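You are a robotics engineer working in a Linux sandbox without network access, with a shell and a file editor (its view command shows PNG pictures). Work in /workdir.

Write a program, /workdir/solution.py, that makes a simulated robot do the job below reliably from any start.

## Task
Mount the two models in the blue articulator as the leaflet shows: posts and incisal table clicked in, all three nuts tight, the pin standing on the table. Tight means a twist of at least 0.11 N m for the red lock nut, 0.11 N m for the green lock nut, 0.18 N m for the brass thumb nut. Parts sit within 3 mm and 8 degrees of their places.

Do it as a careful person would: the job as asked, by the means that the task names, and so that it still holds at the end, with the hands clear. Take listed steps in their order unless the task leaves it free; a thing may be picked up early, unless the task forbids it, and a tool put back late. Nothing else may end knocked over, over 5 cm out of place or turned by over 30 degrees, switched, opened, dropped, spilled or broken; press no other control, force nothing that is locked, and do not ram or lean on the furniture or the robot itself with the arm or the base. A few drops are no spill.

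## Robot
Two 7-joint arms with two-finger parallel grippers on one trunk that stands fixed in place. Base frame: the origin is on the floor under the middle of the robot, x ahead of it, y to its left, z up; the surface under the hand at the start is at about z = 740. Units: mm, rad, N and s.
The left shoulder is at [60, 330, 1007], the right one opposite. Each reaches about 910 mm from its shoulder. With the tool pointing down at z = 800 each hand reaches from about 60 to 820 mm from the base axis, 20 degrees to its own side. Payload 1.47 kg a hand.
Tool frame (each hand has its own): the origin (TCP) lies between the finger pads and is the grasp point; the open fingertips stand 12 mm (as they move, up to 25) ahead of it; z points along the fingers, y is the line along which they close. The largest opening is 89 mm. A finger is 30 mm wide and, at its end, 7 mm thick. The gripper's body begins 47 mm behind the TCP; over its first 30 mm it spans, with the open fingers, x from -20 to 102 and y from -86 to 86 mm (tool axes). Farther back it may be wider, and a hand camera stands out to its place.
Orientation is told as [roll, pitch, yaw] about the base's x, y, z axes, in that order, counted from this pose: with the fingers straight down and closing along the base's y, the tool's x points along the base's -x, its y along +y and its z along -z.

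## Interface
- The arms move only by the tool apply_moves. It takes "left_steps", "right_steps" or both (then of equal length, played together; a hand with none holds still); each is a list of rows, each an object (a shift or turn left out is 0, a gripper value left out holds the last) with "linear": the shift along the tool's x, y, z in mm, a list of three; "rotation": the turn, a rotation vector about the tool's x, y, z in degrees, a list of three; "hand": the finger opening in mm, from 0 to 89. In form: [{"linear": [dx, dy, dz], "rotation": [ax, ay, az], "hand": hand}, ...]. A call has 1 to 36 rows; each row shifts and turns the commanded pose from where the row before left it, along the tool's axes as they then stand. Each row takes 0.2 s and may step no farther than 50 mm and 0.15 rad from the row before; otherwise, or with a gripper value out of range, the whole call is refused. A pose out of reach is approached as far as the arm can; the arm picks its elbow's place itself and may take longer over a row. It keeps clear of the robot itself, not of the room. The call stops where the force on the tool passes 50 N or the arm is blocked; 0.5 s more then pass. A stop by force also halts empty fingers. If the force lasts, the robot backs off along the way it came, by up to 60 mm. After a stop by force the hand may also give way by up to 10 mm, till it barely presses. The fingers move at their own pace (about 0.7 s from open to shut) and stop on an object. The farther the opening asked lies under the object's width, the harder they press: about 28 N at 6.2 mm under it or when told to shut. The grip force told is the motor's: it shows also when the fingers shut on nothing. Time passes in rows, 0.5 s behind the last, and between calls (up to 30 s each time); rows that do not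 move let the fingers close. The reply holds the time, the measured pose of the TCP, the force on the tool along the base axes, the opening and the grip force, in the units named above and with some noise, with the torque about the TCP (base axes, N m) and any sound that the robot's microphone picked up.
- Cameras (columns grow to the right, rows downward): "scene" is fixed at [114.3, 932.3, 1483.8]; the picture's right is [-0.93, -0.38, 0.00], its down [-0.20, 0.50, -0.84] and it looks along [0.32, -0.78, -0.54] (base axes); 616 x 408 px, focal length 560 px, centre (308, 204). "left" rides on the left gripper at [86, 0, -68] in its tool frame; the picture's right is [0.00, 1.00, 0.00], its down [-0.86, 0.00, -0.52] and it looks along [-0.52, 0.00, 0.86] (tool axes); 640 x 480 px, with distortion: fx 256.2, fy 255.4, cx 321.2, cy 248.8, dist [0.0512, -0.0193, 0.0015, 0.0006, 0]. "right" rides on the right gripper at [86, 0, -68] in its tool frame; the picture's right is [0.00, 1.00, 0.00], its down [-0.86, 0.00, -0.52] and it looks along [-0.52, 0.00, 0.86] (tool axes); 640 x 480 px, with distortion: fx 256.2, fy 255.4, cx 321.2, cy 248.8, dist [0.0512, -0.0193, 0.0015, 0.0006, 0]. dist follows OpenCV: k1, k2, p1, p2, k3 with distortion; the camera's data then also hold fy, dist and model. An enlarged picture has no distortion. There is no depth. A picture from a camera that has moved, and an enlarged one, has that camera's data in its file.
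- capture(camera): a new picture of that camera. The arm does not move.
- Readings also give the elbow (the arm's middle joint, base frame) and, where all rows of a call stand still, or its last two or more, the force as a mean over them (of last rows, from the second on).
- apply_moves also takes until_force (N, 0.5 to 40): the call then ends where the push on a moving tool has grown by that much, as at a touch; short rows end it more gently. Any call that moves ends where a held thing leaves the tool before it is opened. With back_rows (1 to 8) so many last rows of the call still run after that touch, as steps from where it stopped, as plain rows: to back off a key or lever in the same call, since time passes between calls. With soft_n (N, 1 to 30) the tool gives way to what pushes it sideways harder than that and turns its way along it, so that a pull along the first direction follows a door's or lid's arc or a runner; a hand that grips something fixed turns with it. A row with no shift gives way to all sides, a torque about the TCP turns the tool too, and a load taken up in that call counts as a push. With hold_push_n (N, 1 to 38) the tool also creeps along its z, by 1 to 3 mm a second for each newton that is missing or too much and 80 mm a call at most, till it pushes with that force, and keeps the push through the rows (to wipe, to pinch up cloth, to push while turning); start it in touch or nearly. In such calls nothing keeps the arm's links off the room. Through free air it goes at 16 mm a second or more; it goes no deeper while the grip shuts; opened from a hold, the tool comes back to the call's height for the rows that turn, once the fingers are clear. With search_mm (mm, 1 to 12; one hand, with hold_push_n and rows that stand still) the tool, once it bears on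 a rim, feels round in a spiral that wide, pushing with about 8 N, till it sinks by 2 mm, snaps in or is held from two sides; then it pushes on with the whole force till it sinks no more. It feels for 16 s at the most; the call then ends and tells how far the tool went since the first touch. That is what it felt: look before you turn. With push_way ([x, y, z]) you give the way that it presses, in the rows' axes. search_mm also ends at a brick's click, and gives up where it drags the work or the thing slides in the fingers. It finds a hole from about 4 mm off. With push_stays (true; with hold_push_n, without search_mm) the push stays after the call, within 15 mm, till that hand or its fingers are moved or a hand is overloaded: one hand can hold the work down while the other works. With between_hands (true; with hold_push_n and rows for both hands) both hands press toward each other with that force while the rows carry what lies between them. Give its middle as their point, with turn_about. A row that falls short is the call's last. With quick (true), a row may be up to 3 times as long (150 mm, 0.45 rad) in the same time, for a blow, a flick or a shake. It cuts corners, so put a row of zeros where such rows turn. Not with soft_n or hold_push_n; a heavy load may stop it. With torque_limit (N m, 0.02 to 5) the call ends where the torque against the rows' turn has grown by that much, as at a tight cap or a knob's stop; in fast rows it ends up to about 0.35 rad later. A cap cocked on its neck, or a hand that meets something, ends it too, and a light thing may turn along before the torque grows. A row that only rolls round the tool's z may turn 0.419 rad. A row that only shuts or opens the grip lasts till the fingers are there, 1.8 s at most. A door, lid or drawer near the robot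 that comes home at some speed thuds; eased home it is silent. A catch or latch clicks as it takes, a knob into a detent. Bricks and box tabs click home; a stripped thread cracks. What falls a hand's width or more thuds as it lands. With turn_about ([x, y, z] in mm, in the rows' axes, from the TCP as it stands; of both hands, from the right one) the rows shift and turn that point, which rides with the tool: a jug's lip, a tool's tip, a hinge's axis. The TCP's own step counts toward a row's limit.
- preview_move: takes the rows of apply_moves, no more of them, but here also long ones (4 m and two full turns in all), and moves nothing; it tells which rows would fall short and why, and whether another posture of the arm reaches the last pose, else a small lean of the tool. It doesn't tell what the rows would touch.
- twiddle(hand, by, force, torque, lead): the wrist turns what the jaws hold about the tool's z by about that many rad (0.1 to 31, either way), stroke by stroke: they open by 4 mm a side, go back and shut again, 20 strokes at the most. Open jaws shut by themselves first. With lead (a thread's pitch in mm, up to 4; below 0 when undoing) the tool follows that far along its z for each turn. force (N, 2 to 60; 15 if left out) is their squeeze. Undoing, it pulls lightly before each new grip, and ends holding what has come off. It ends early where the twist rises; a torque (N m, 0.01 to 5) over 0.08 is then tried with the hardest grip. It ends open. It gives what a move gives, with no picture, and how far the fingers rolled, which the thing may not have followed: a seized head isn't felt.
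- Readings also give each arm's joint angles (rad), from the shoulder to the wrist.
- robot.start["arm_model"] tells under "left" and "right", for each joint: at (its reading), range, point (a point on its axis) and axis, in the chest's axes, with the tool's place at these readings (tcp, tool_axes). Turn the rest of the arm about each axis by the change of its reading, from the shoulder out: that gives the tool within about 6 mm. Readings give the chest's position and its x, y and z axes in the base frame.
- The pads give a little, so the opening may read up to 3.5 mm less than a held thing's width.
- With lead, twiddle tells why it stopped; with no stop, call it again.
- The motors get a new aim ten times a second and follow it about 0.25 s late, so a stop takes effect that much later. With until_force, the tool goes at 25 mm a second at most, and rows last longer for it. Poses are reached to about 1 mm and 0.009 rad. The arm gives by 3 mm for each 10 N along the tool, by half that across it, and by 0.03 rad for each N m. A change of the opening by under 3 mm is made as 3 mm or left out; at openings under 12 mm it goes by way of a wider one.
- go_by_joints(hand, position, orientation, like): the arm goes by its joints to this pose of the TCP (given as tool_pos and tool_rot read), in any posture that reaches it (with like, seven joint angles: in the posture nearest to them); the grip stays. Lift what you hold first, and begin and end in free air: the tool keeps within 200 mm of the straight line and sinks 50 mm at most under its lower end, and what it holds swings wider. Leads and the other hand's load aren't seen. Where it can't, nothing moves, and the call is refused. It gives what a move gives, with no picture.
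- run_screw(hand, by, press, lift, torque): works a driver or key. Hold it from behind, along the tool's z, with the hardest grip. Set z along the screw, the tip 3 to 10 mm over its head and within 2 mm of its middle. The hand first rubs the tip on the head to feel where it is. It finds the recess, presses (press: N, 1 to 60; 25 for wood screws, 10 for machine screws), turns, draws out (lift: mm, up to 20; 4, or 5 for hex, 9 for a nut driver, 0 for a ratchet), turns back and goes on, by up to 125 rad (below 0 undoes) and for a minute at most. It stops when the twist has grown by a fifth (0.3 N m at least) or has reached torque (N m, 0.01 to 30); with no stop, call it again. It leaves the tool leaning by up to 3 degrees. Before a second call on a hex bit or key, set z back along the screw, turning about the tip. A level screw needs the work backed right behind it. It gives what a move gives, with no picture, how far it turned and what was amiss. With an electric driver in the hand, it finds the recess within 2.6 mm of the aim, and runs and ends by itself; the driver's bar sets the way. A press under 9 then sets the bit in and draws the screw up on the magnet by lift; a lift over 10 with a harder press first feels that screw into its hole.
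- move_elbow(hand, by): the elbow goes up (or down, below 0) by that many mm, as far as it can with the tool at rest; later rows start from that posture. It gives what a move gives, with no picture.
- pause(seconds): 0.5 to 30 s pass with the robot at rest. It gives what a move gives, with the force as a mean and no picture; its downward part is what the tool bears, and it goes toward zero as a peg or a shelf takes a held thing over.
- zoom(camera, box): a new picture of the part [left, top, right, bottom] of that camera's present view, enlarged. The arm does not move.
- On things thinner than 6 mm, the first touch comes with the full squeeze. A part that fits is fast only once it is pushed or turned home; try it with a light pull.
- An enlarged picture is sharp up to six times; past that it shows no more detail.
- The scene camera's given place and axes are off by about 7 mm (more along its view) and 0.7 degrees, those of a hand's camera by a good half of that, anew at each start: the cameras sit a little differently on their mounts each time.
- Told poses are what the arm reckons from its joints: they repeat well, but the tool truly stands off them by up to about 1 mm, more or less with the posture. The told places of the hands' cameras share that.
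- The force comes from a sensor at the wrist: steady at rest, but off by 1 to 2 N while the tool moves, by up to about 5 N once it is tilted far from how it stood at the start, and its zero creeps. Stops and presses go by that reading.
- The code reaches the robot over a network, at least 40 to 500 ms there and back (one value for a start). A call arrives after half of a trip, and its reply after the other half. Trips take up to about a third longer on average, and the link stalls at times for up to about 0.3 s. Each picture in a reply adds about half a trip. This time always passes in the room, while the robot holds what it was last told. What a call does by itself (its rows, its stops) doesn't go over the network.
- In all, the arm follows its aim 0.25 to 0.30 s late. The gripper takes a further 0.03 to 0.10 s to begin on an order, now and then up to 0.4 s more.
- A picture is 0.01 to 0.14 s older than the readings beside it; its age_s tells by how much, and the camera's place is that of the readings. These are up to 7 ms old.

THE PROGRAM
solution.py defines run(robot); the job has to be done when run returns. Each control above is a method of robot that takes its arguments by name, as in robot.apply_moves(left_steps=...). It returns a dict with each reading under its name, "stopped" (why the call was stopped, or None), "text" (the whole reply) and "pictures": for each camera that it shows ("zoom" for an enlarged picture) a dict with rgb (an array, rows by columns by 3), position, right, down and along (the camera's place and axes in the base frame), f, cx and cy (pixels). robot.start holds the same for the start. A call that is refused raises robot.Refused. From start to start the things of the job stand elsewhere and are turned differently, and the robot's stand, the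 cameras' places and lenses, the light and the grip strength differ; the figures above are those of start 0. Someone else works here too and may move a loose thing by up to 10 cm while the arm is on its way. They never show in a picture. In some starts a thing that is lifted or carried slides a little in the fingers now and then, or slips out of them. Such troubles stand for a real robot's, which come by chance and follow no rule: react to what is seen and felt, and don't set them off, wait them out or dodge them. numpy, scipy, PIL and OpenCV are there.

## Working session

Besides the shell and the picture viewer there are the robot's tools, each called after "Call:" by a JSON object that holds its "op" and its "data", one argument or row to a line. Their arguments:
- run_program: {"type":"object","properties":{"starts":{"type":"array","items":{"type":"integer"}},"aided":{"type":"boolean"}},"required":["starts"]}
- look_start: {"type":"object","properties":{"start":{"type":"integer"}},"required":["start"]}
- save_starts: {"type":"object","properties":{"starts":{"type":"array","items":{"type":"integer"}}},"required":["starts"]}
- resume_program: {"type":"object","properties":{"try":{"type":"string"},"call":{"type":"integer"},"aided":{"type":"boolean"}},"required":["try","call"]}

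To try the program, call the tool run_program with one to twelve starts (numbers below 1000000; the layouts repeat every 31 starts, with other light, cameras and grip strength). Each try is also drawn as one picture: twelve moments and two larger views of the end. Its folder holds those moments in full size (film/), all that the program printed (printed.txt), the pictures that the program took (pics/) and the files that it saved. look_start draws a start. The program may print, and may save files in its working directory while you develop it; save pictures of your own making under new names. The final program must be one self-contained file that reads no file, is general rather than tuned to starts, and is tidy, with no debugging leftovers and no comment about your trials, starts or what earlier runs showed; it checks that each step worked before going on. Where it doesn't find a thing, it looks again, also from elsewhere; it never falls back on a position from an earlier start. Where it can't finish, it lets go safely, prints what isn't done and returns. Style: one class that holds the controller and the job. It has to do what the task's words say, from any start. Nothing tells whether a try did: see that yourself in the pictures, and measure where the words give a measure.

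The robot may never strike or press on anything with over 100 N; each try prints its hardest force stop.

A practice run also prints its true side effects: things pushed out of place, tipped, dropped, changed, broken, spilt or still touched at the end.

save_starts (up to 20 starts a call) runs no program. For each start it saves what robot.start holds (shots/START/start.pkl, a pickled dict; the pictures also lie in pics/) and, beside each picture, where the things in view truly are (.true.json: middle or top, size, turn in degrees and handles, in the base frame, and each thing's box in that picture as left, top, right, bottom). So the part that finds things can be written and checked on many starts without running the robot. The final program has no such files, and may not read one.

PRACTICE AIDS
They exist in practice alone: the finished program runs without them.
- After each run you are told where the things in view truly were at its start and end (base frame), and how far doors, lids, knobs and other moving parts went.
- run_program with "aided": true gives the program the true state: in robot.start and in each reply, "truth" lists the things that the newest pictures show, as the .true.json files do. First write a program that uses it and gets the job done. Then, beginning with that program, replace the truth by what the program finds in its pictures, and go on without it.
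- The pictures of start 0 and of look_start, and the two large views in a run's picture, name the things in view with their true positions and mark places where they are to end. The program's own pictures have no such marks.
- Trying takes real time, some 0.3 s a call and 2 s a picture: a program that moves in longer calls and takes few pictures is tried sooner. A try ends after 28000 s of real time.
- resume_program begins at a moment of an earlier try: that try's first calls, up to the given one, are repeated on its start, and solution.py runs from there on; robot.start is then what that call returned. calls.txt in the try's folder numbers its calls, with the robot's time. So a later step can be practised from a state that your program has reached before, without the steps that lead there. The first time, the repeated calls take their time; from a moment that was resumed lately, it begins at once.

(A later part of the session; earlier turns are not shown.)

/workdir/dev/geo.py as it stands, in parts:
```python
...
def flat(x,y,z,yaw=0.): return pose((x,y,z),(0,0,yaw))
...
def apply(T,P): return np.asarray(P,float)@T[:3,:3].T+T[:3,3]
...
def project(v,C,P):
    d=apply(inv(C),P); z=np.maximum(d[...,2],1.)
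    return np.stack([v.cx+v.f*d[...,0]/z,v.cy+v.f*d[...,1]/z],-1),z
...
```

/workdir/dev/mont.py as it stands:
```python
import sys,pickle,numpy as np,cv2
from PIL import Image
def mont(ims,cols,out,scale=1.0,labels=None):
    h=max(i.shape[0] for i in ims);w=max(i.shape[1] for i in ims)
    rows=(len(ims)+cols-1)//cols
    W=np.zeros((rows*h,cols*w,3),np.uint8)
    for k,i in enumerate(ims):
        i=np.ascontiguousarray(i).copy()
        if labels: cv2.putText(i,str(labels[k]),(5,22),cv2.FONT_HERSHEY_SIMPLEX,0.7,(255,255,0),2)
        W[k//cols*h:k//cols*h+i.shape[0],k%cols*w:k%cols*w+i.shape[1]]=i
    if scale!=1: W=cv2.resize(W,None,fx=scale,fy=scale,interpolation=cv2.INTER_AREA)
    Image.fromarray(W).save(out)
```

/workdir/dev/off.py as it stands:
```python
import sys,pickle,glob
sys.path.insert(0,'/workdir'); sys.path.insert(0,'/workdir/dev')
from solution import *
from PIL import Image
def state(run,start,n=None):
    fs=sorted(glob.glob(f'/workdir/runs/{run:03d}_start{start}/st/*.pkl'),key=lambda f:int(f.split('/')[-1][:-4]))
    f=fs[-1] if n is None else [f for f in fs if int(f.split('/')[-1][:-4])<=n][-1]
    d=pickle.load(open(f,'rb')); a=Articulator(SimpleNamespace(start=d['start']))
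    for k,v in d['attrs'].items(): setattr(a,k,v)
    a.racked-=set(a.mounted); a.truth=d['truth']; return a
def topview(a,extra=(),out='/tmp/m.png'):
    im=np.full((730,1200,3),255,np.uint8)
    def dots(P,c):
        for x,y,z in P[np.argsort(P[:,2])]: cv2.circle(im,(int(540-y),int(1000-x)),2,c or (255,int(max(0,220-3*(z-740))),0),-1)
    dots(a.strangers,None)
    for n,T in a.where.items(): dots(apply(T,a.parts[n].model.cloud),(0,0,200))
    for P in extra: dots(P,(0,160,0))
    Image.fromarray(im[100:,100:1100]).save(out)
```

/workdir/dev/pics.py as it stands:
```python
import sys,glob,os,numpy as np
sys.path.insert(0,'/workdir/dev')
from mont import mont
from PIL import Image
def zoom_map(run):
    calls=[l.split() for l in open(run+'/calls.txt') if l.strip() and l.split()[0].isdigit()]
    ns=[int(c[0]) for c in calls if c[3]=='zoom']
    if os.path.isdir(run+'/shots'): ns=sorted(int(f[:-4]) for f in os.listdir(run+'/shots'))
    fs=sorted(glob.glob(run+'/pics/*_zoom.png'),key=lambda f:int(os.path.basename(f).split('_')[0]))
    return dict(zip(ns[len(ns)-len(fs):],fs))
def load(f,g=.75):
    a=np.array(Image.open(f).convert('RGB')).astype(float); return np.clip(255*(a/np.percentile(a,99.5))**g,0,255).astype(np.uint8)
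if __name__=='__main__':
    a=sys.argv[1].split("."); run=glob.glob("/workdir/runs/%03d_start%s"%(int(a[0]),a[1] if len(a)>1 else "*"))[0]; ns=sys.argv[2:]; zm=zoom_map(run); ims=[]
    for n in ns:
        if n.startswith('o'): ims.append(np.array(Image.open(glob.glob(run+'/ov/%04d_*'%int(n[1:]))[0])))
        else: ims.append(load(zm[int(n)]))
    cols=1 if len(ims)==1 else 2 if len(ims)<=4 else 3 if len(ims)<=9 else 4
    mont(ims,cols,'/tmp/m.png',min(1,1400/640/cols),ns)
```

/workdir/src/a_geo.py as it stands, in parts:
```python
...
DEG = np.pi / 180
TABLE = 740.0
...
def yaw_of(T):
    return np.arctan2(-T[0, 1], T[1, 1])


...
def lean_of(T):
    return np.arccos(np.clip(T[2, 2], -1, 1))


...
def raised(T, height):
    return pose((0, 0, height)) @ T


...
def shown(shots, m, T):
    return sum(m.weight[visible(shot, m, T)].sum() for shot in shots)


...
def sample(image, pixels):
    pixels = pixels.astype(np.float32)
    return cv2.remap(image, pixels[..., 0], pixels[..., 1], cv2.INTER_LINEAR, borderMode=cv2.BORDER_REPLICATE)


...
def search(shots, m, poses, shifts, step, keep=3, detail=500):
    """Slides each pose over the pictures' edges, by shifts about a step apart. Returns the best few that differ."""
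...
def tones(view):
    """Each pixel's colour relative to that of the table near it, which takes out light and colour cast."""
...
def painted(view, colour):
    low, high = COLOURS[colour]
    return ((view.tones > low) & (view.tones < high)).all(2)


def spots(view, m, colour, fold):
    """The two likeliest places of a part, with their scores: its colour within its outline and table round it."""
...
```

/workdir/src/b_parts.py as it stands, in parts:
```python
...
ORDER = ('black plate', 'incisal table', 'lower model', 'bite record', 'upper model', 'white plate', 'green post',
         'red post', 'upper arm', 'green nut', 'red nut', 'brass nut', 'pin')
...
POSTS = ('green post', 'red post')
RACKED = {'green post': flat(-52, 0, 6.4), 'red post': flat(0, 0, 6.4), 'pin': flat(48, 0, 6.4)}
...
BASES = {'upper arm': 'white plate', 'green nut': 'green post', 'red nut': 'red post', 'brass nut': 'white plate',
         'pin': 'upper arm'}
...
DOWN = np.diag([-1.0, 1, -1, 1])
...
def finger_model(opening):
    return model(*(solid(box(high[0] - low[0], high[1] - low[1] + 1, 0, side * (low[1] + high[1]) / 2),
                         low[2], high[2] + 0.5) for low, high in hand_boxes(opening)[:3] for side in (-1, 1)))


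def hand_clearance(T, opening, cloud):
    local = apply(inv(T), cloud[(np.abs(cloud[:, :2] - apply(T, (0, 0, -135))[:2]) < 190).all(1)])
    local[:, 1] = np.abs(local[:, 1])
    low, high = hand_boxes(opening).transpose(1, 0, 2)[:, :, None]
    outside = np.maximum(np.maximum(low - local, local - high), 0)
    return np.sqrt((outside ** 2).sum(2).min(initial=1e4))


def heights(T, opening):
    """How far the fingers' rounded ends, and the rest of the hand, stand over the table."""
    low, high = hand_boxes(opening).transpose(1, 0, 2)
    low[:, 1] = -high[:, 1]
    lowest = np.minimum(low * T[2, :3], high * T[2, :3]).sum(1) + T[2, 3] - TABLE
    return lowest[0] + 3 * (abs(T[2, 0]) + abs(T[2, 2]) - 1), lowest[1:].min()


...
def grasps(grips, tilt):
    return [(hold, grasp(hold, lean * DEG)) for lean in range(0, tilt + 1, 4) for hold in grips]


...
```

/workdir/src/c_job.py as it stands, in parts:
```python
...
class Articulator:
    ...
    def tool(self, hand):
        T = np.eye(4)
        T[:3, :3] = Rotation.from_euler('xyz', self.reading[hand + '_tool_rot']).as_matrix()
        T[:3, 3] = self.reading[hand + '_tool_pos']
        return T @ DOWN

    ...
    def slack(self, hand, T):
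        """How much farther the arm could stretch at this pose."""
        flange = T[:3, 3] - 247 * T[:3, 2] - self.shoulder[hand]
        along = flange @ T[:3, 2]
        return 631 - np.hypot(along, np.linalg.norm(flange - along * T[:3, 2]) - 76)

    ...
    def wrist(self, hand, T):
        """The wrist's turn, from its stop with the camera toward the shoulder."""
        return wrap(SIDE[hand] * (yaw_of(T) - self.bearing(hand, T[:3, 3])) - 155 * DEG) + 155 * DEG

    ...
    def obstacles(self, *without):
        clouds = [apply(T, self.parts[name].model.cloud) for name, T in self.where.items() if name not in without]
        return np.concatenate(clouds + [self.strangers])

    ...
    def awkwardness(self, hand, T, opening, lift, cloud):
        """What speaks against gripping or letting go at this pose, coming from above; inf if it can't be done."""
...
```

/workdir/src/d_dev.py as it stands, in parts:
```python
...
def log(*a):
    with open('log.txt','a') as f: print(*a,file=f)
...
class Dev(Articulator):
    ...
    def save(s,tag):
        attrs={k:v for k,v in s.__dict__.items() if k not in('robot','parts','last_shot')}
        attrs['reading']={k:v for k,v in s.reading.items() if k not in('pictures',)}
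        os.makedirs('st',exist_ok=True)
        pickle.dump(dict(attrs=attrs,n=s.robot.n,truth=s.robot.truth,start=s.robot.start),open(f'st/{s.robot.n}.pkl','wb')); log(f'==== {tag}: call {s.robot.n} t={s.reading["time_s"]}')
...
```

View /workdir/runs/040_start23/film.png

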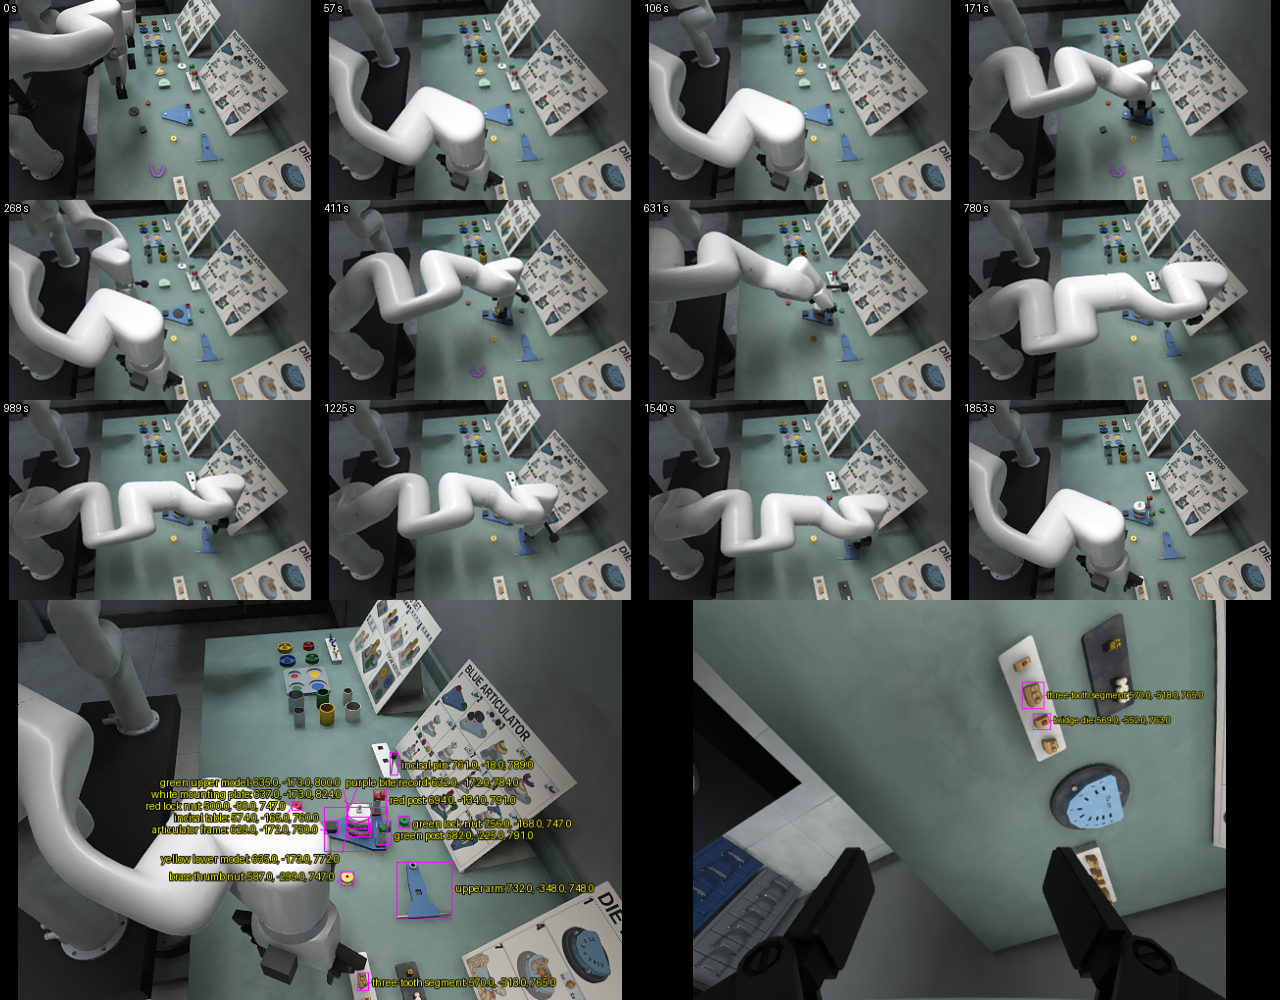

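```bash
cd /workdir && export OMP_NUM_THREADS=1 && cat > /tmp/u1.py <<'E'
import sys; sys.path.insert(0,'/workdir/dev')
from off import *
a=state(41,23,363)
topview(a)
for r,s,n in ((41,23,363),(41,54,370)):
    a=state(r,s,n)
    p=a.parts['upper arm']; src=a.where['upper arm']; cloud=a.obstacles('upper arm')
    for hold,G in grasps(p.grips,p.tilt)+grasps(p.spare,0):
        T=src@G
        print(s,round(hold.turn/DEG),round(lean_of(G@DOWN)/DEG),hold.width,'slack %.0f wrist %.0f'%(a.slack('right',raised(T,40)),a.wrist('right',T)/DEG),'free',[round(hand_clearance(raised(T,h),hold.gape+4,cloud),1) for h in (0,40)],'cost %.0f'%a.awkwardness('right',T,hold.gape+4,40,cloud))
E
python3 /tmp/u1.py
```

```text
23 90 0 33.8 slack 47 wrist 92 free [np.float64(25.1), np.float64(35.4)] cost 3
23 270 0 33.8 slack 47 wrist 272 free [np.float64(36.9), np.float64(64.0)] cost 2
23 90 4 33.8 slack 47 wrist 92 free [np.float64(27.7), np.float64(42.1)] cost 5
23 270 4 33.8 slack 46 wrist 272 free [np.float64(43.5), np.float64(72.1)] cost 4
23 90 8 33.8 slack 47 wrist 92 free [np.float64(30.9), np.float64(49.6)] cost 6
23 270 8 33.8 slack 45 wrist 272 free [np.float64(50.1), np.float64(80.2)] cost 7
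23 90 12 33.8 slack 47 wrist 92 free [np.float64(35.9), np.float64(57.5)] cost 9
23 270 12 33.8 slack 44 wrist 271 free [np.float64(57.2), np.float64(83.9)] cost 9
23 90 16 33.8 slack 46 wrist 92 free [np.float64(42.4), np.float64(65.6)] cost 11
23 270 16 33.8 slack 42 wrist 271 free [np.float64(64.5), np.float64(78.6)] cost 11
23 0 0 16 slack 41 wrist 187 free [np.float64(20.9), np.float64(27.7)] cost 3
23 30 0 16 slack 41 wrist 157 free [np.float64(20.6), np.float64(27.5)] cost 4
23 150 0 16 slack 41 wrist 37 free [np.float64(3.3), np.float64(30.4)] cost 19
23 180 0 16 slack 41 wrist 7 free [np.float64(20.9), np.float64(27.7)] cost inf
23 210 0 16 slack 41 wrist -23 free [np.float64(20.6), np.float64(27.5)] cost inf
23 330 0 16 slack 41 wrist 217 free [np.float64(28.3), np.float64(48.5)] cost 3
54 90 0 33.8 slack 46 wrist 92 free [np.float64(25.8), np.float64(36.1)] cost 3
54 270 0 33.8 slack 46 wrist 272 free [np.float64(37.4), np.float64(64.3)] cost 2
54 90 4 33.8 slack 46 wrist 92 free [np.float64(28.3), np.float64(42.7)] cost 5
54 270 4 33.8 slack 45 wrist 272 free [np.float64(44.0), np.float64(72.4)] cost 4
54 90 8 33.8 slack 46 wrist 92 free [np.float64(31.4), np.float64(50.1)] cost 6
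54 270 8 33.8 slack 44 wrist 272 free [np.float64(50.7), np.float64(80.6)] cost 7
54 90 12 33.8 slack 46 wrist 92 free [np.float64(36.4), np.float64(57.9)] cost 9
54 270 12 33.8 slack 43 wrist 272 free [np.float64(57.7), np.float64(83.7)] cost 9
54 90 16 33.8 slack 45 wrist 92 free [np.float64(42.8), np.float64(65.9)] cost 11
54 270 16 33.8 slack 41 wrist 272 free [np.float64(64.2), np.float64(78.4)] cost 11
54 0 0 16 slack 40 wrist 188 free [np.float64(21.9), np.float64(28.8)] cost 3
54 30 0 16 slack 40 wrist 158 free [np.float64(21.1), np.float64(28.0)] cost 3
54 150 0 16 slack 40 wrist 38 free [np.float64(2.4), np.float64(30.0)] cost 26
54 180 0 16 slack 40 wrist 8 free [np.float64(21.9), np.float64(28.8)] cost inf
54 210 0 16 slack 40 wrist -22 free [np.float64(21.1), np.float64(28.0)] cost inf
54 330 0 16 slack 40 wrist 218 free [np.float64(29.5), np.float64(49.8)] cost 3
```

View /tmp/m.png

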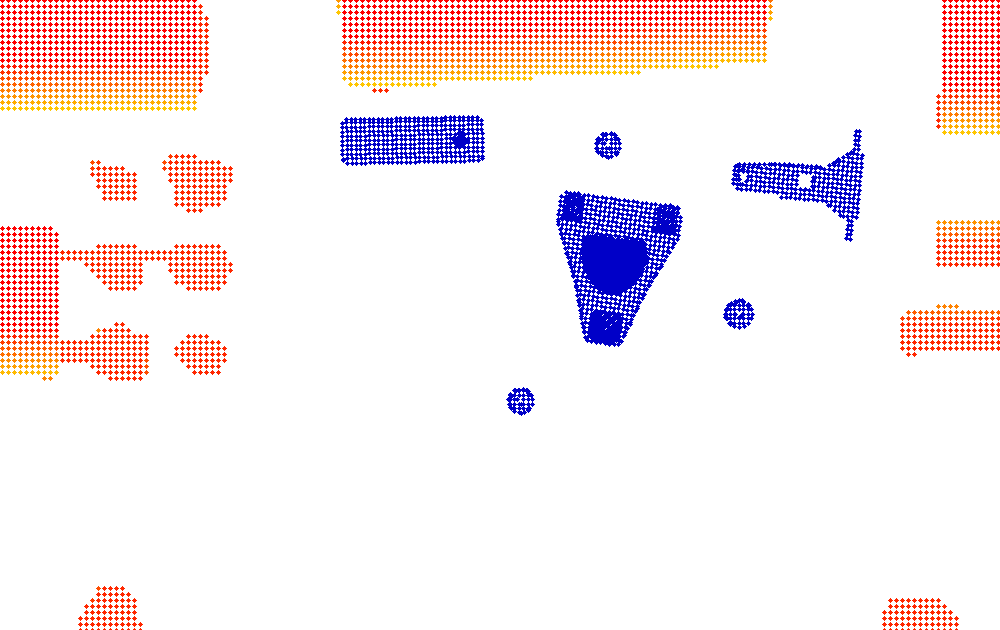

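```bash
cd /workdir && export OMP_NUM_THREADS=1 && cat > /tmp/u2.py <<'E'
import sys; sys.path.insert(0,'/workdir/dev')
from off import *
a=state(41,54)
F=a.where['frame']
for dz in (0,1.0):
  for k,name in enumerate(ORDER):
    p=a.parts[name]
    a.where={'frame':F,**{n:raised(F@a.parts[n].seat,dz) for n in ORDER[:k]}}
    cloud=a.obstacles()[:-len(a.strangers)]
    out=[]
    for hold,G in grasps(p.grips[::max(1,len(p.grips)//8)],0):
        T=F@p.seat@G
        tips,body=heights(T,hold.gape-1)
        c=cloud[cloud[:,2]>TABLE+min(tips,body)-2]
        out.append(round(float(min(hand_clearance(raised(T,h),hold.gape-1,c) for h in (0,8,20,max(40,p.entry+8)))),1))
    print(dz,name,out)
E
python3 /tmp/u2.py; grep -h "^PICK" runs/04*/log.txt runs/038*/log.txt | awk '{n=$2" "$3; c=$NF; s[n]=s[n]" "c} END{for(n in s) print n":"s[n]}' | cut -c1-200 | sort
```

```text
0 black plate [20.4, 13.7, 8.0, 14.0, 20.4, 13.7, 8.0, 14.0]
0 incisal table [11.9, 11.9, 11.9, 11.9]
0 lower model [24.0, 24.0]
0 bite record [9.3, 9.3]
0 upper model [100.0, 100.0]
0 white plate [25.5, 20.1, 18.9, 19.6, 25.5, 20.1, 18.9, 19.6]
0 green post [10.4, 10.4]
0 red post [10.7, 10.7]
0 upper arm [1.6, 1.6]
0 green nut [13.7, 13.7, 13.6, 13.5, 13.7, 13.7, 13.6, 13.5]
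0 red nut [13.7, 13.7, 13.6, 13.5, 13.7, 13.7, 13.6, 13.5]
0 brass nut [14.7, 14.9, 14.6, 14.6, 14.7, 14.9, 14.6, 14.6]
0 pin [31.0, 25.5, 34.8, 25.5, 31.0, 25.5, 34.8, 25.5]
1.0 black plate [20.4, 13.7, 8.0, 14.0, 20.4, 13.7, 8.0, 14.0]
1.0 incisal table [11.9, 11.9, 11.9, 11.9]
1.0 lower model [23.1, 23.1]
1.0 bite record [9.2, 9.2]
1.0 upper model [100.0, 100.0]
1.0 white plate [6.9, 1.9, 2.5, 1.9, 6.9, 1.9, 2.5, 1.9]
1.0 green post [10.4, 10.4]
1.0 red post [10.7, 10.7]
1.0 upper arm [0.6, 0.6]
1.0 green nut [13.7, 13.7, 13.6, 13.5, 13.7, 13.7, 13.6, 13.5]
1.0 red nut [13.7, 13.7, 13.6, 13.5, 13.7, 13.7, 13.6, 13.5]
1.0 brass nut [14.7, 14.9, 14.6, 14.6, 14.7, 14.9, 14.6, 14.6]
1.0 pin [30.9, 25.5, 34.8, 25.5, 30.9, 25.5, 34.8, 25.5]
bite record: 9 10 13 9 10 10 12 9 10 9 9 9 9 26 9 12 12 9 15 9 9 10
black plate: 8 6 6 7 9 25 6 7 25 6 6 6 6 6 7 6 6 6 6 6 7
brass nut: 7 7 6 7 8 6 7 6 14 7 9 7 11 7 6 7 11 10 43 7
frame left: 8
frame right: 5 5 9 6 6 9 6
green nut: 7 7 13 7 7 9 13 7 7 7 16 7 7 7 8 8 12 19 9 8 7 7 31 10 9 9
green post: 13 19 61 13 23 61 13 4 48 34 63 13 50 19 33 73 9 22 19 59 59 19 36 23
incisal table: 8 8 7 8 10 8 7 8 9 7 15 8 8 8 37 7 9 7 8 8 8 8
lower model: 5 11 7 6 7 6 6 6 6 8 7 5 9 9 6 9 5 6 6 5 5 26 7
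pin left: 4 14 5 5 5 10 3 5 18 5 4 6 15 6
pin right: 23 29 27 3 43 14 16 65 66
red nut: 8 8 7 7 5 9 7 7 10 7 9 10 17 11 8 10 12 9 26 9
red post: 14 21 41 14 16 41 14 18 17 34 30 14 23 16 16 12 16 16 58 21 29 16
upper arm: 10 10 7 9 7 7 41 40 39 8 11 31 8 32 41 10 7 8 12 12 9 8 13 10 19 9
upper model: 7 6 6 5 51 80 4 6 5 4 4 3 3 5 5 4 4 9 10 5 3 39 3 4 7
white plate: 24 5 5 10 6 5 7 10 7 5 7 7 5 6 7 6 15 5 5 10 6 5 7 6 6 10
```

```bash
cd /workdir && export OMP_NUM_THREADS=1 && cat /tmp/t23.py; cat /tmp/t10.py | head -30; python3 /tmp/t23.py 2>&1 | tail -70 | cut -c1-150
```

```text
import re,glob,numpy as np,collections
R=collections.defaultdict(list)
for d in sorted(glob.glob('/workdir/runs/038*')+glob.glob('/workdir/runs/041*')+glob.glob('/workdir/runs/029*')):
    held=None; seen=set(); last={}
    for l in open(d+'/log.txt'):
        m=re.search(r'#(\d+) held (.*?) \d\.\d\d change',l)
        if m: held=m[2]; continue
        if l.startswith(('====','  touch')): held=None
        m=re.search(r'#(\d+) measure (.*?) (\d\.\d\d) .*d=\[(.*?)\] err\[(.*?)\]',l)
        if m and m[2]=='frame': fe=np.array(m[5].split(),float)
        elif m and held and (held,m[2]) not in seen:
            seen.add((held,m[2])); e=np.array(m[5].split(),float)-fe
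            R[held].append((float(m[3]),np.hypot(*e[:2]),last.get(m[2],(0,0))[0],last.get(m[2],(0,0))[1],d[-11:]))
        elif m and not held: last[m[2]]=(float(m[3]),np.hypot(*(np.array(m[5].split(),float)-fe)[:2]))
for k,v in R.items():
    print(k); print(' now  ',' '.join(f'{a:.2f}:{b:.1f}' for a,b,*_ in sorted(v))); print(' sits ',' '.join(f'{c:.2f}:{e:.1f}' for a,b,c,e,_ in sorted(v)))
import sys,time; sys.path.insert(0,'/workdir/dev')
from off import *
from pics import zoom_map
import solution
def shot_of(run,st,n,name,a):
    d=f'/workdir/runs/{run:03d}_start{st}'; r=pickle.load(open(f'{d}/shots/{n}.pkl','rb')); s=SimpleNamespace(**r['shot'])
    s.image=cv2.GaussianBlur(np.array(Image.open(zoom_map(d)[n]).convert('RGB')).astype(np.float32),(0,0),1.0)
    s.others=[(finger_model(round(r['opening'])),s.tool)]+[(a.parts[k].model,T) for k,T in r['where'].items() if k!=name and np.linalg.norm(T[:2,3]-r['where'][name][:2,3])<200]
    return s
if __name__=='__main__':
  for st,ns,pt in ((66,[413,415,417,419,421],(705,132,833)),(67,[301,303,305,307,309],(692,43,833))):
    a=state(26,st); zm=zoom_map(f'/workdir/runs/026_start{st}'); name='green post'; p=a.parts[name]; pt=np.array(pt,float)
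    shots=[shot_of(26,st,n,name,a) for n in ns if n in zm]; shots.sort(key=lambda shot: unit(pt - shot.camera[:3, 3])[2])
    t=time.time(); T,sc=solution._fit(shots,p.model,p.fold,p.head,pt); print(len(shots),ps(T),sc,time.time()-t)
upper arm
 now   0.00:0.3 0.00:0.3 0.00:0.4 0.00:0.5 0.00:0.6 0.00:0.7 0.00:0.7 0.00:0.7 0.00:0.7 0.00:0.9 0.00:0.9 0.00:0.9 0.00:1.0 0.00:1.0 0.00:1.0 0.00:1.0
 sits  0.70:0.2 0.68:0.9 0.71:0.6 0.73:0.5 0.71:0.6 0.81:0.4 0.74:0.8 0.79:0.7 0.76:0.8 0.68:0.9 0.79:1.0 0.75:0.9 0.81:1.1 0.78:1.0 0.75:1.1 0.73:1.1
green nut
 now   0.65:0.4 0.67:0.4 0.67:0.5 0.68:0.3 0.68:0.8 0.68:1.1 0.69:0.5 0.69:0.9 0.69:1.4 0.70:0.1 0.70:0.2 0.70:0.3 0.70:0.8 0.70:0.8 0.70:1.0 0.70:1.0
 sits  0.71:0.3 0.69:0.8 0.71:0.9 0.69:0.4 0.71:0.3 0.68:1.3 0.76:1.0 0.73:0.7 0.68:1.6 0.81:0.3 0.79:0.8 0.71:1.0 0.73:0.2 0.71:0.2 0.75:0.0 0.72:0.9
red nut
 now   0.65:0.9 0.71:0.2 0.71:0.7 0.72:0.6 0.73:0.6 0.74:0.4 0.74:0.8 0.74:0.9 0.74:1.0 0.74:1.2 0.75:0.2 0.75:0.5 0.75:0.6 0.75:0.7 0.76:0.4 0.76:0.7
 sits  0.77:1.1 0.77:0.2 0.74:0.9 0.74:0.5 0.72:0.2 0.68:0.8 0.73:0.9 0.77:0.6 0.79:1.0 0.72:1.4 0.74:0.5 0.77:1.0 0.77:0.7 0.73:0.5 0.73:1.2 0.76:0.5
brass nut
 now   0.65:0.9 0.66:0.2 0.66:0.9 0.66:1.1 0.67:0.3 0.68:0.8 0.69:1.0 0.70:0.3 0.70:0.3 0.71:0.3 0.72:0.8 0.73:0.3 0.73:0.4 0.73:0.6 0.74:0.1 0.74:0.1
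 sits  0.75:1.1 0.71:0.6 0.71:0.6 0.77:1.3 0.68:0.2 0.70:0.3 0.79:1.0 0.70:0.2 0.81:1.5 0.78:1.0 0.73:0.9 0.68:0.9 0.75:0.9 0.81:0.4 0.74:0.8 0.77:0.4
pin
 now   0.58:0.1 0.59:0.3 0.59:0.7 0.60:1.0 0.61:0.1 0.61:0.6 0.61:0.9 0.62:0.4 0.62:0.6 0.62:0.7 0.63:0.7 0.63:0.9 0.65:0.7 0.66:0.8 0.67:0.4 0.69:0.4
 sits  0.67:0.4 0.65:0.6 0.65:0.1 0.62:0.5 0.66:0.6 0.64:1.2 0.66:0.6 0.66:0.9 0.69:0.6 0.64:0.8 0.67:0.8 0.67:0.8 0.62:0.9 0.65:0.9 0.68:0.9 0.70:0.5
```

```bash
cd /workdir && grep -n "measure rack\|survey\|==== " runs/041_start57/log.txt | head -40 | cut -c1-200; ls runs/041_start57/pics | head -80 | tr '\n' ' '; cat dev/pics.py
```

```text
25:  #60 measure rack 0.92 [677.3 171.4 740.1] rpy[ 0.1  0.1 68.6] d=[-2.7 -0.2  0.1]
29:==== black plate: call 68 t=124.7
46:==== incisal table: call 107 t=193.7
68:==== lower model: call 146 t=263.8
81:==== bite record: call 173 t=310.5
94:==== upper model: call 200 t=352.5
107:==== white plate: call 226 t=397.6
128:==== green post: call 263 t=459.2
133:!! survey ['rack']
134:  #269 measure rack 0.94 [677.1 171.6 739.9] rpy[ 0.   0.1 68.6] d=[-2.6 -0.  -0.1]
135:==== hunt green post: call 269 t=466.1
140:==== green post: call 292 t=514.6
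163:==== red post: call 331 t=610.0
167:!! survey ['rack']
168:  #338 measure rack 0.91 [663.2  83.4 740.4] rpy[-0.1  0.  17.9] d=[-0.  -0.6  0.4]
170:==== red post: call 338 t=621.1
000_left.json 000_left.png 000_right.json 000_right.png 000_scene.json 000_scene.png 007_zoom.json 007_zoom.png 008_zoom.json 008_zoom.png 012_zoom.json 012_zoom.png 016_zoom.json 016_zoom.png 020_zoom.json 020_zoom.png 024_zoom.json 024_zoom.png 027_zoom.json 027_zoom.png 029_zoom.json 029_zoom.png 033_zoom.json 033_zoom.png 036_zoom.json 036_zoom.png 040_zoom.json 040_zoom.png 044_zoom.json 044_zoom.png 046_zoom.json 046_zoom.png 050_zoom.json 050_zoom.png 054_zoom.json 054_zoom.png 059_zoom.json 059_zoom.png 060_zoom.json 060_zoom.png 062_zoom.json 062_zoom.png 063_zoom.json 063_zoom.png 064_zoom.json 064_zoom.png 065_zoom.json 065_zoom.png 066_zoom.json 066_zoom.png 067_zoom.json 067_zoom.png 068_zoom.json 068_zoom.png 069_zoom.json 069_zoom.png 071_zoom.json 071_zoom.png 072_zoom.json 072_zoom.png 075_zoom.json 075_zoom.png 076_zoom.json 076_zoom.png 078_zoom.json 078_zoom.png 079_zoom.json 079_zoom.png 083_zoom.json 083_zoom.png 084_zoom.json 084_zoom.png 087_zoom.json 087_zoom.png 091_zoom.json 091_zoom.png 102_zoom.json 102_zoom.png 106_zoom.json 106_zoom.png import sys,glob,os,numpy as np
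sys.path.insert(0,'/workdir/dev')
from mont import mont
from PIL import Image
def zoom_map(run):
    calls=[l.split() for l in open(run+'/calls.txt') if l.strip() and l.split()[0].isdigit()]
    ns=[int(c[0]) for c in calls if c[3]=='zoom']
    if os.path.isdir(run+'/shots'): ns=sorted(int(f[:-4]) for f in os.listdir(run+'/shots'))
    fs=sorted(glob.glob(run+'/pics/*_zoom.png'),key=lambda f:int(os.path.basename(f).split('_')[0]))
    return dict(zip(ns[len(ns)-len(fs):],fs))
def load(f,g=.75):
    a=np.array(Image.open(f).convert('RGB')).astype(float); return np.clip(255*(a/np.percentile(a,99.5))**g,0,255).astype(np.uint8)
if __name__=='__main__':
    a=sys.argv[1].split("."); run=glob.glob("/workdir/runs/%03d_start%s"%(int(a[0]),a[1] if len(a)>1 else "*"))[0]; ns=sys.argv[2:]; zm=zoom_map(run); ims=[]
    for n in ns:
        if n.startswith('o'): ims.append(np.array(Image.open(glob.glob(run+'/ov/%04d_*'%int(n[1:]))[0])))
        else: ims.append(load(zm[int(n)]))
    cols=1 if len(ims)==1 else 2 if len(ims)<=4 else 3 if len(ims)<=9 else 4
    mont(ims,cols,'/tmp/m.png',min(1,1400/640/cols),ns)
```

```bash
cd /workdir && export OMP_NUM_THREADS=1 && python3 dev/pics.py 41.57 59 60 269 338; sed -n 128,200p runs/041_start57/log.txt | cut -c1-210
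```

```text
==== green post: call 263 t=459.2
!! aside green post
PICK green post left lean 0 hand lean 0 turn 180 cost 4
  #265 measure green post 0.15 [655.9 125.6 746.1] rpy[ 1.4  0.4 70. ] d=[ 1.5  3.2 -0.3] err[-45.8 -92.4   0.1] -179
  #266 measure green post 0.19 [671.4 123.1 746.5] rpy[-1.  -1.  51.3] d=[  4.9 -12.2   0.1] err[-32.2 -94.    0.4] 162
!! survey ['rack']
  #269 measure rack 0.94 [677.1 171.6 739.9] rpy[ 0.   0.1 68.6] d=[-2.6 -0.  -0.1]
==== hunt green post: call 269 t=466.1
  #289 any way 5 shots 0.64 [696.6 219.9 746.2] rpy[   0.    -0.1 -111.4] from [702. 222. 809.]
!! hunt green post True lean 0
  hunted [696.6 219.9 746.2] rpy[   0.    -0.1 -111.4]  err[-0.5 -0.1  0.2] -0 real 67
!! pick failed green post
==== green post: call 292 t=514.6
PICK green post left lean 8 hand lean 8 turn 270 cost 48
  #294 measure green post 0.82 [696.9 220.  746.6] rpy[   0.1   -0.1 -111.6] d=[-0.2  0.3  0.4] err[-0.2  0.   0.6] -1
  #301 held green post 0.58 change [-0.1 -0.3  1.1] rpy[-1.1 -0.1 -0.1] w=14.0 err[ 1.4 -0.9  2.4] -0
  offset [-0.5 -0.2 41.9] rpy[-1.1  0.2 -0.4] F[0.5 0.  0. ] bias 0.1
  #303 held green post 0.50 change [-0.2 -0.1 -0.3] rpy[0.1 0.1 0. ] w=14.0 err[ 1.  -0.9  2.5] 0 tilt 1
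  #304 measure frame 0.78 [618.5  -7.2 740.6] rpy[  0.1   0.  -87.4] d=[3.8 0.2 0.6] err[ 0.  -1.5  1.1] -0
  approach 0.2,-0.5 0.1,-0.1 0.2,-0.2
   #308 t=566.5 l  until_force=5 [671.0, -50.9, 831.2] F [0.8, 0.5, 0.1] w 14.0 | stopped in row 9 (left hand): TOUCH; 
  touch [ 0.2 -0.1 16.7] 0.3
  offset [-0.2  0.3 16.7] rpy[0.1 0.3 0. ] F[0.8 0.5 0.1] bias -0.2
   #309 t=569.1 l  hold_push_n=7.8 soft_n=1 [670.8, -50.5, 817.3] F [0.9, 1.1, 6.5] w 14.0 | 
  offset [-0.6  0.1  2.8] rpy[0.1 0.3 0. ] F[0.9 1.1 6.5] bias -0.2
  approach -0.8,-0.6 -0.7,-0.4 0.3,-0.0
   #322 t=597.4 r  until_force=5 [670.8, -50.8, 852.3] F [-0.2, 0.0, 1.0] w 8.8 | stopped in row 17 (right hand): TOUCH; 
  touch [0.2 0.1 1.7] 0.4
  top felt green post [ 0.2 -0.1 -1.7] rpy[-0.3 -0.2  0.1]
   #323 t=600.0 r  hold_push_n=12.2 soft_n=2 [672.5, -49.3, 852.0] F [-1.9, 0.1, 11.9] w 8.8 | 
   #324 t=602.6 r  hold_push_n=22.2 soft_n=2 [670.7, -50.4, 850.9] F [-0.2, -0.1, 20.8] w 4.8 | heard: snap
   #325 t=605.3 r  hold_push_n=1.2 soft_n=2 [670.1, -51.3, 851.1] F [2.3, 0.4, 2.1] w 4.4 | 
  #329 measure frame 0.79 [618.4  -7.1 739.9] rpy[ -0.1  -0.1 -88. ] d=[-0.1 -0.1 -0.1] err[-0.1 -0.3  0.4] 0
  #330 measure frame 0.78 [618.3  -7.  739.9] rpy[ -0.1  -0.1 -88. ] d=[-0.1 -0.1 -0.1] err[-0.1 -0.3  0.4] 0
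  #331 measure green post 0.69 [670.5 -51.5 744.7] rpy[  0.2  -0.1 -87.8] d=[0.2 0.6 0.7] err[ 0.4 -0.3  0.7] 0
==== red post: call 331 t=610.0
PICK red post left lean 0 hand lean 0 turn 90 cost 18
  #334 measure red post 0.03 [672.5 172.2 746.4] rpy[ 0.1  0.3 66.5] d=[-1.1  4.5  0. ] err[ 5.9 91.6  0.4] -131
  #335 measure red post 0.05 [693.4 157.2 746.4] rpy[-0.1 -0.3 83.5] d=[ -7.4 -20.4  -0. ] err[26.3 75.3  0.4] -114
!! survey ['rack']
  #338 measure rack 0.91 [663.2  83.4 740.4] rpy[-0.1  0.  17.9] d=[-0.  -0.6  0.4]
!! pick failed red post
==== red post: call 338 t=621.1
PICK red post left lean 0 hand lean 0 turn 90 cost 17
  #340 measure red post 0.49 [665.3  77.7 746.5] rpy[-0.5 -0.1 17.7] d=[ 0.3 -6.1  0.1] err[ 0.2 -0.9  0.5] 180
  #346 held red post 0.41 change [ 0.7  0.1 -0.1] rpy[ 0.2 -0.6  0.1] w=14.0 err[ 0.6 -0.2  0.9] 180
  offset [ 0.9 -0.5 40.4] rpy[ 0.2 -0.7  0.1] F[ 0.7  0.2 -0.5] bias 0.2
!! held red post 0.48 10mm 5deg
  #349 held red post 0.48 change [-0.6  9.2 -2.2] rpy[5.4 0.2 0.2] w=14.0 err[ 4.1  0.4 -1.8] -180
  #350 measure frame 0.83 [618.1  -7.4 740.2] rpy[  0.2  -0.1 -87.8] d=[ 0.3 -0.2  0.2] err[-0.4 -0.6  0.6] 0
  approach -0.1,-0.9 0.0,-0.8 0.0,0.4 0.0,0.2
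   #355 t=650.0 l  until_force=5 [665.0, 40.3, 833.2] F [0.6, 0.1, 1.0] w 14.0 | stopped in row 11 (left hand): TOUCH; 
  touch [ 0.3  0.1 14.5] 0.2
  offset [ 0.1  0.3 14.5] rpy[-0.  -0.1  0.1] F[0.6 0.1 1. ] bias 0.0
   #356 t=652.6 l  hold_push_n=8.0 soft_n=1 [665.8, 40.2, 833.0] F [0.4, 0.6, 7.4] w 14.0 | 
  offset [ 0.5  1.  14.3] rpy[-0.1 -0.3  0.1] F[0.4 0.6 7.4] bias 0.0
!! search red post
   #357 t=656.8 l  hold_push_n=10.0 search_mm=4 [664.7, 39.2, 818.1] F [0.6, 0.5, 0.2] w 14.0 | the left tool went since the first touch: [-1.0, -1.2, -15.0] / stopped in row 10 (left hand): it sank and bears a
   #358 t=659.4 l  hold_push_n=8.0 soft_n=1 [664.6, 39.4, 817.8] F [0.7, -0.4, 7.4] w 14.0 | 
  offset [ 0.1  0.5 -0.9] rpy[ 0.5  0.6 -0.1] F[ 0.7 -0.4  7.4] bias 0.0
  approach -0.2,0.0 -0.1,-0.4 0.0,0.1
   #368 t=677.9 l  until_force=5 [666.8, 40.0, 852.1] F [0.4, 0.2, 1.4] w 7.2 | stopped in row 16 (left hand): TOUCH; 
  touch [ 0.4 -0.5  1.5] 0.3
  top felt red post [-0.4 -0.5 -1.5] rpy[-0.2  0.   0.1]
   #369 t=680.5 l  hold_push_n=12.0 soft_n=2 [667.2, 39.6, 851.8] F [-1.2, 1.1, 12.1] w 7.2 | 
   #370 t=683.1 l  hold_push_n=22.0 soft_n=2 [668.0, 39.3, 851.7] F [-0.6, 0.9, 21.5] w 7.2 | 
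   #371 t=685.8 l  hold_push_n=31.0 soft_n=2 [667.3, 40.1, 850.6] F [0.0, 1.1, 30.8] w 7.2 | 
   #372 t=688.4 l  hold_push_n=38.0 soft_n=2 [666.9, 40.5, 850.6] F [1.1, 0.2, 37.3] w 7.2 | 
   #373 t=691.0 l  hold_push_n=38.0 soft_n=2 [666.8, 40.6, 850.6] F [1.6, 0.1, 37.1] w 7.2 | 
   #374 t=693.7 l  hold_push_n=1.0 soft_n=2 [661.3, 43.0, 852.2] F [0.7, -0.2, 2.4] w 7.2 | 
  #378 measure frame 0.76 [618.1  -7.6 740.2] rpy[  0.3  -0.1 -88.2] d=[ 0.2 -0.1  0.2] err[-0.5 -0.7  0.7] -0
  approach -0.6,0.5 -0.1,0.2 -0.2,-0.1
   #384 t=710.4 l  until_force=5 [666.2, 39.7, 851.1] F [0.1, -0.2, 0.8] w 8.0 | stopped in row 17 (left hand): TOUCH; 
```

View /tmp/m.png

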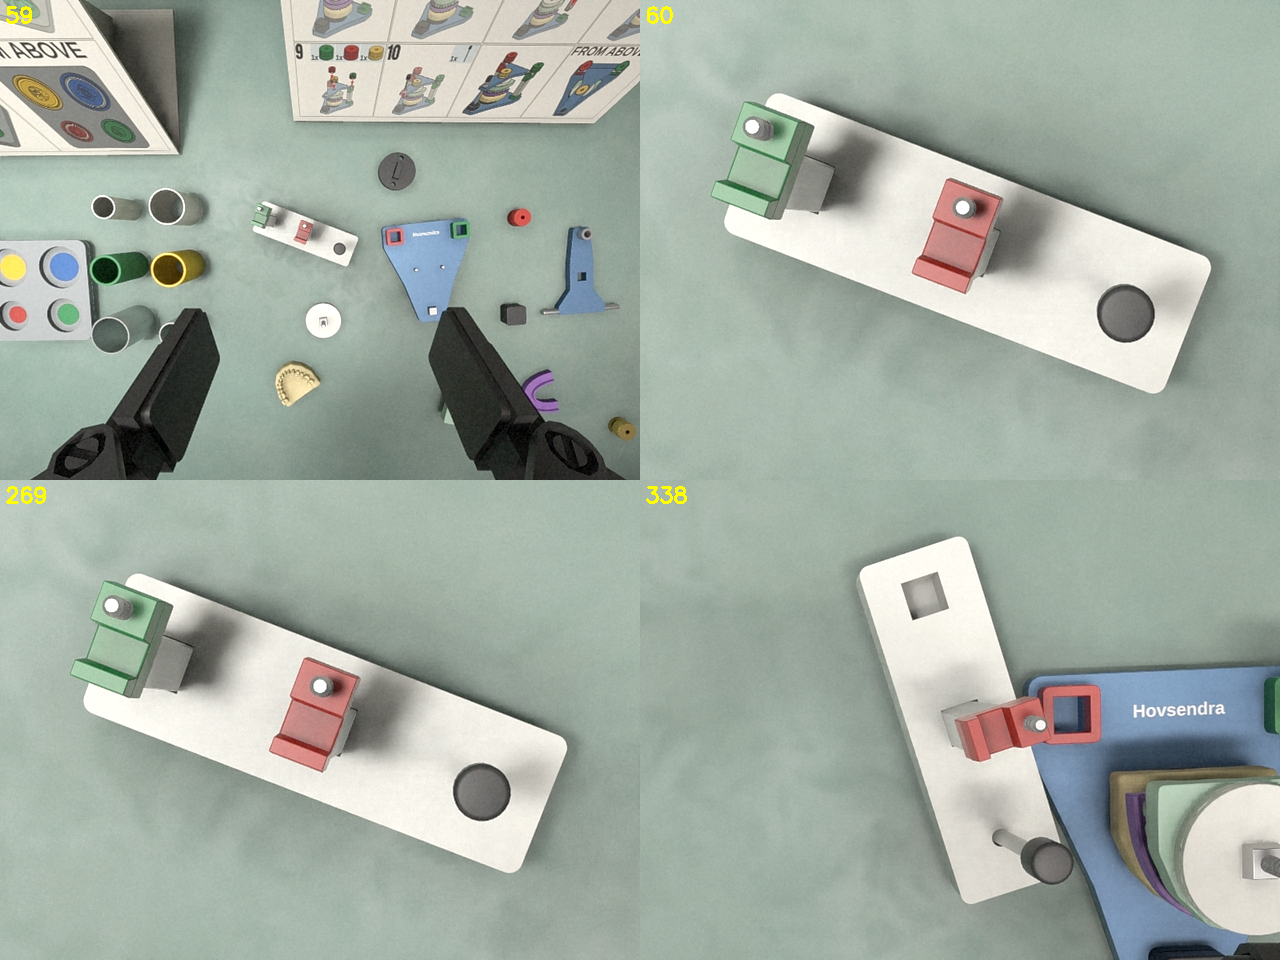

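```bash
cd /workdir && export OMP_NUM_THREADS=1 && cat > /tmp/u3.py <<'E'
import sys; sys.path.insert(0,'/workdir/dev')
from off import *
from pics import zoom_map
d='/workdir/runs/041_start57'; a=state(41,57,68)
r=pickle.load(open(f'{d}/shots/59.pkl','rb')); v=SimpleNamespace(**r['shot'])
v.image=cv2.GaussianBlur(np.array(Image.open(zoom_map(d)[59]).convert('RGB')).astype(np.float32),(0,0),1.0)
v.tones=tones(v)
print(v.tones[222,260],v.tones[215,264],v.tones[235,303],v.image[222,260],v.image[260,240], v.tones[260,240])
p=a.parts['rack']
for l,g in spots(v,p.model,'white',2):
    print(l,g[:3,3],yaw_of(g)/DEG)
    head = [[(x, y, 65) for x in (-12, -6, 0, 6, 12) for y in (-12, 0, 12)]]
    for T in (g,g@flat(yaw=np.pi)):
        print([(n,sample(painted(v,a.parts[n].colour).astype(np.float32), project(v, apply(T @ RACKED[n], head))[0]).mean()) for n in POSTS])
im=np.clip(v.image,0,255).astype(np.uint8); im[painted(v,'green')]=(0,255,0); im[painted(v,'red')]=(255,0,0)
Image.fromarray(im).resize((1280,960)).save('/tmp/m.png')
E
python3 /tmp/u3.py
```

```text
[-0.24 -0.1  -0.13] [-0.19 -0.13 -0.14] [-0.17  0.57  0.06] [ 89.7  111.82  89.43] [123.26 138.46 126.27] [ 0.06  0.   -0.  ]
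0.58329135 [678. 174. 740.] 70.0
[('green post', np.float32(0.0)), ('red post', np.float32(0.21503906))]
[('green post', np.float32(0.0)), ('red post', np.float32(0.21503906))]
0.31161764 [552. 108. 740.] 89.99999999999999
[('green post', np.float32(0.0)), ('red post', np.float32(0.0))]
[('green post', np.float32(0.0)), ('red post', np.float32(0.0))]
```

View /tmp/m.png

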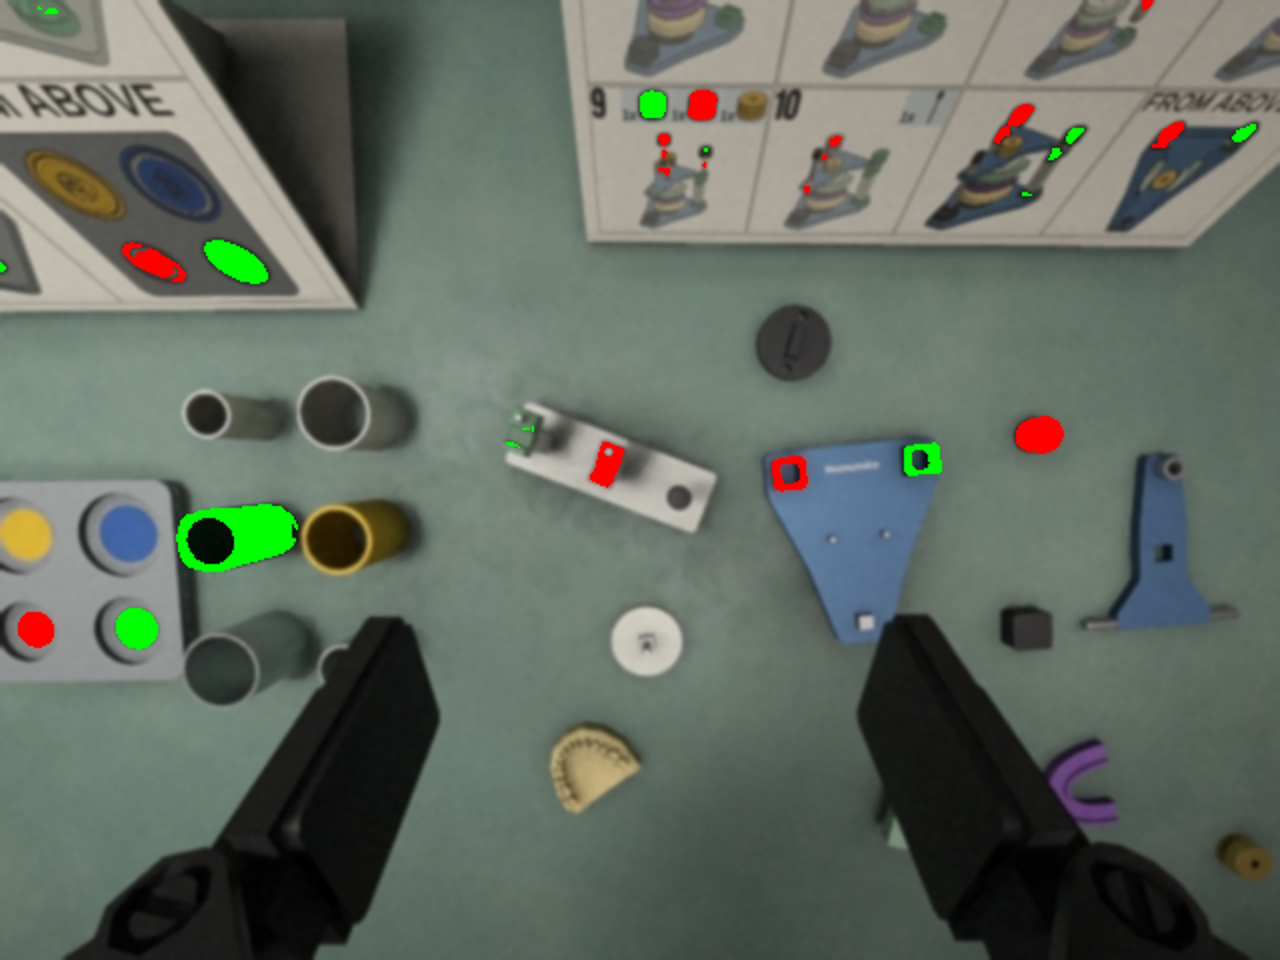

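```bash
cd /workdir && export OMP_NUM_THREADS=1 && cat > /tmp/u4.py <<'E'
import sys,re; sys.path.insert(0,'/workdir/dev')
from off import *
import collections
R=collections.defaultdict(list)
for d in sorted(glob.glob('/workdir/runs/041*')):
    a=state(41,int(d.split('start')[1])); held=None
    for l in open(d+'/log.txt'):
        m=re.search(r'#(\d+) held (.*?) \d\.\d\d change',l)
        if m: held=m[2]; continue
        if l.startswith(('====','  touch')): held=None
        m=re.search(r'#(\d+) measure (.*?) (\d\.\d\d) ',l)
        if m and held and BASES.get(held)==m[2]:
            r=pickle.load(open(f'{d}/shots/{m[1]}.pkl','rb')); s=SimpleNamespace(**r['shot']); name=m[2]
            W={**r['where'],held:s.tool@r['held']['pose']}
            s.others=[(finger_model(round(r['opening'])),s.tool)]+[(a.parts[k].model,T) for k,T in W.items() if k!=name and np.linalg.norm(T[:2,3]-W[name][:2,3])<200]
            R[held].append((round(shown([s],a.parts[name].model,W[name])),float(m[3])))
for k,v in R.items(): print(k,sorted(v))
E
python3 /tmp/u4.py
```

```text
upper arm [(0, 0.0), (0, 0.0), (0, 0.0), (0, 0.0), (0, 0.0), (0, 0.0), (0, 0.0), (0, 0.0), (0, 0.0), (0, 0.0), (0, 0.0), (0, 0.0), (0, 0.0), (0, 0.0), (0, 0.0), (0, 0.0), (0, 0.0), (0, 0.0), (0, 0.0), (0, 0.0), (0, 0.0), (0, 0.0), (0, 0.0), (0, 0.0), (0, 0.0), (0, 0.0), (0, 0.0), (0, 0.0), (0, 0.0), (5, 0.49), (14, 0.57), (20, 0.51), (22, 0.42), (22, 0.63), (24, 0.41), (25, 0.4), (26, 0.56), (27, 0.47), (29, 0.46), (29, 0.56), (29, 0.6), (30, 0.53), (31, 0.57), (31, 0.59), (32, 0.6), (33, 0.49), (35, 0.49)]
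green nut [(178, 0.7), (191, 0.73), (197, 0.73), (286, 0.69), (287, 0.7), (287, 0.7), (288, 0.7)]
red nut [(231, 0.75), (236, 0.71), (245, 0.74), (258, 0.77), (259, 0.71), (263, 0.65), (293, 0.76)]
brass nut [(123, 0.66), (139, 0.65), (148, 0.67), (166, 0.7), (168, 0.73), (180, 0.72), (181, 0.75)]
pin [(318, 0.7), (342, 0.59), (345, 0.63), (348, 0.65), (350, 0.6), (350, 0.62)]
```

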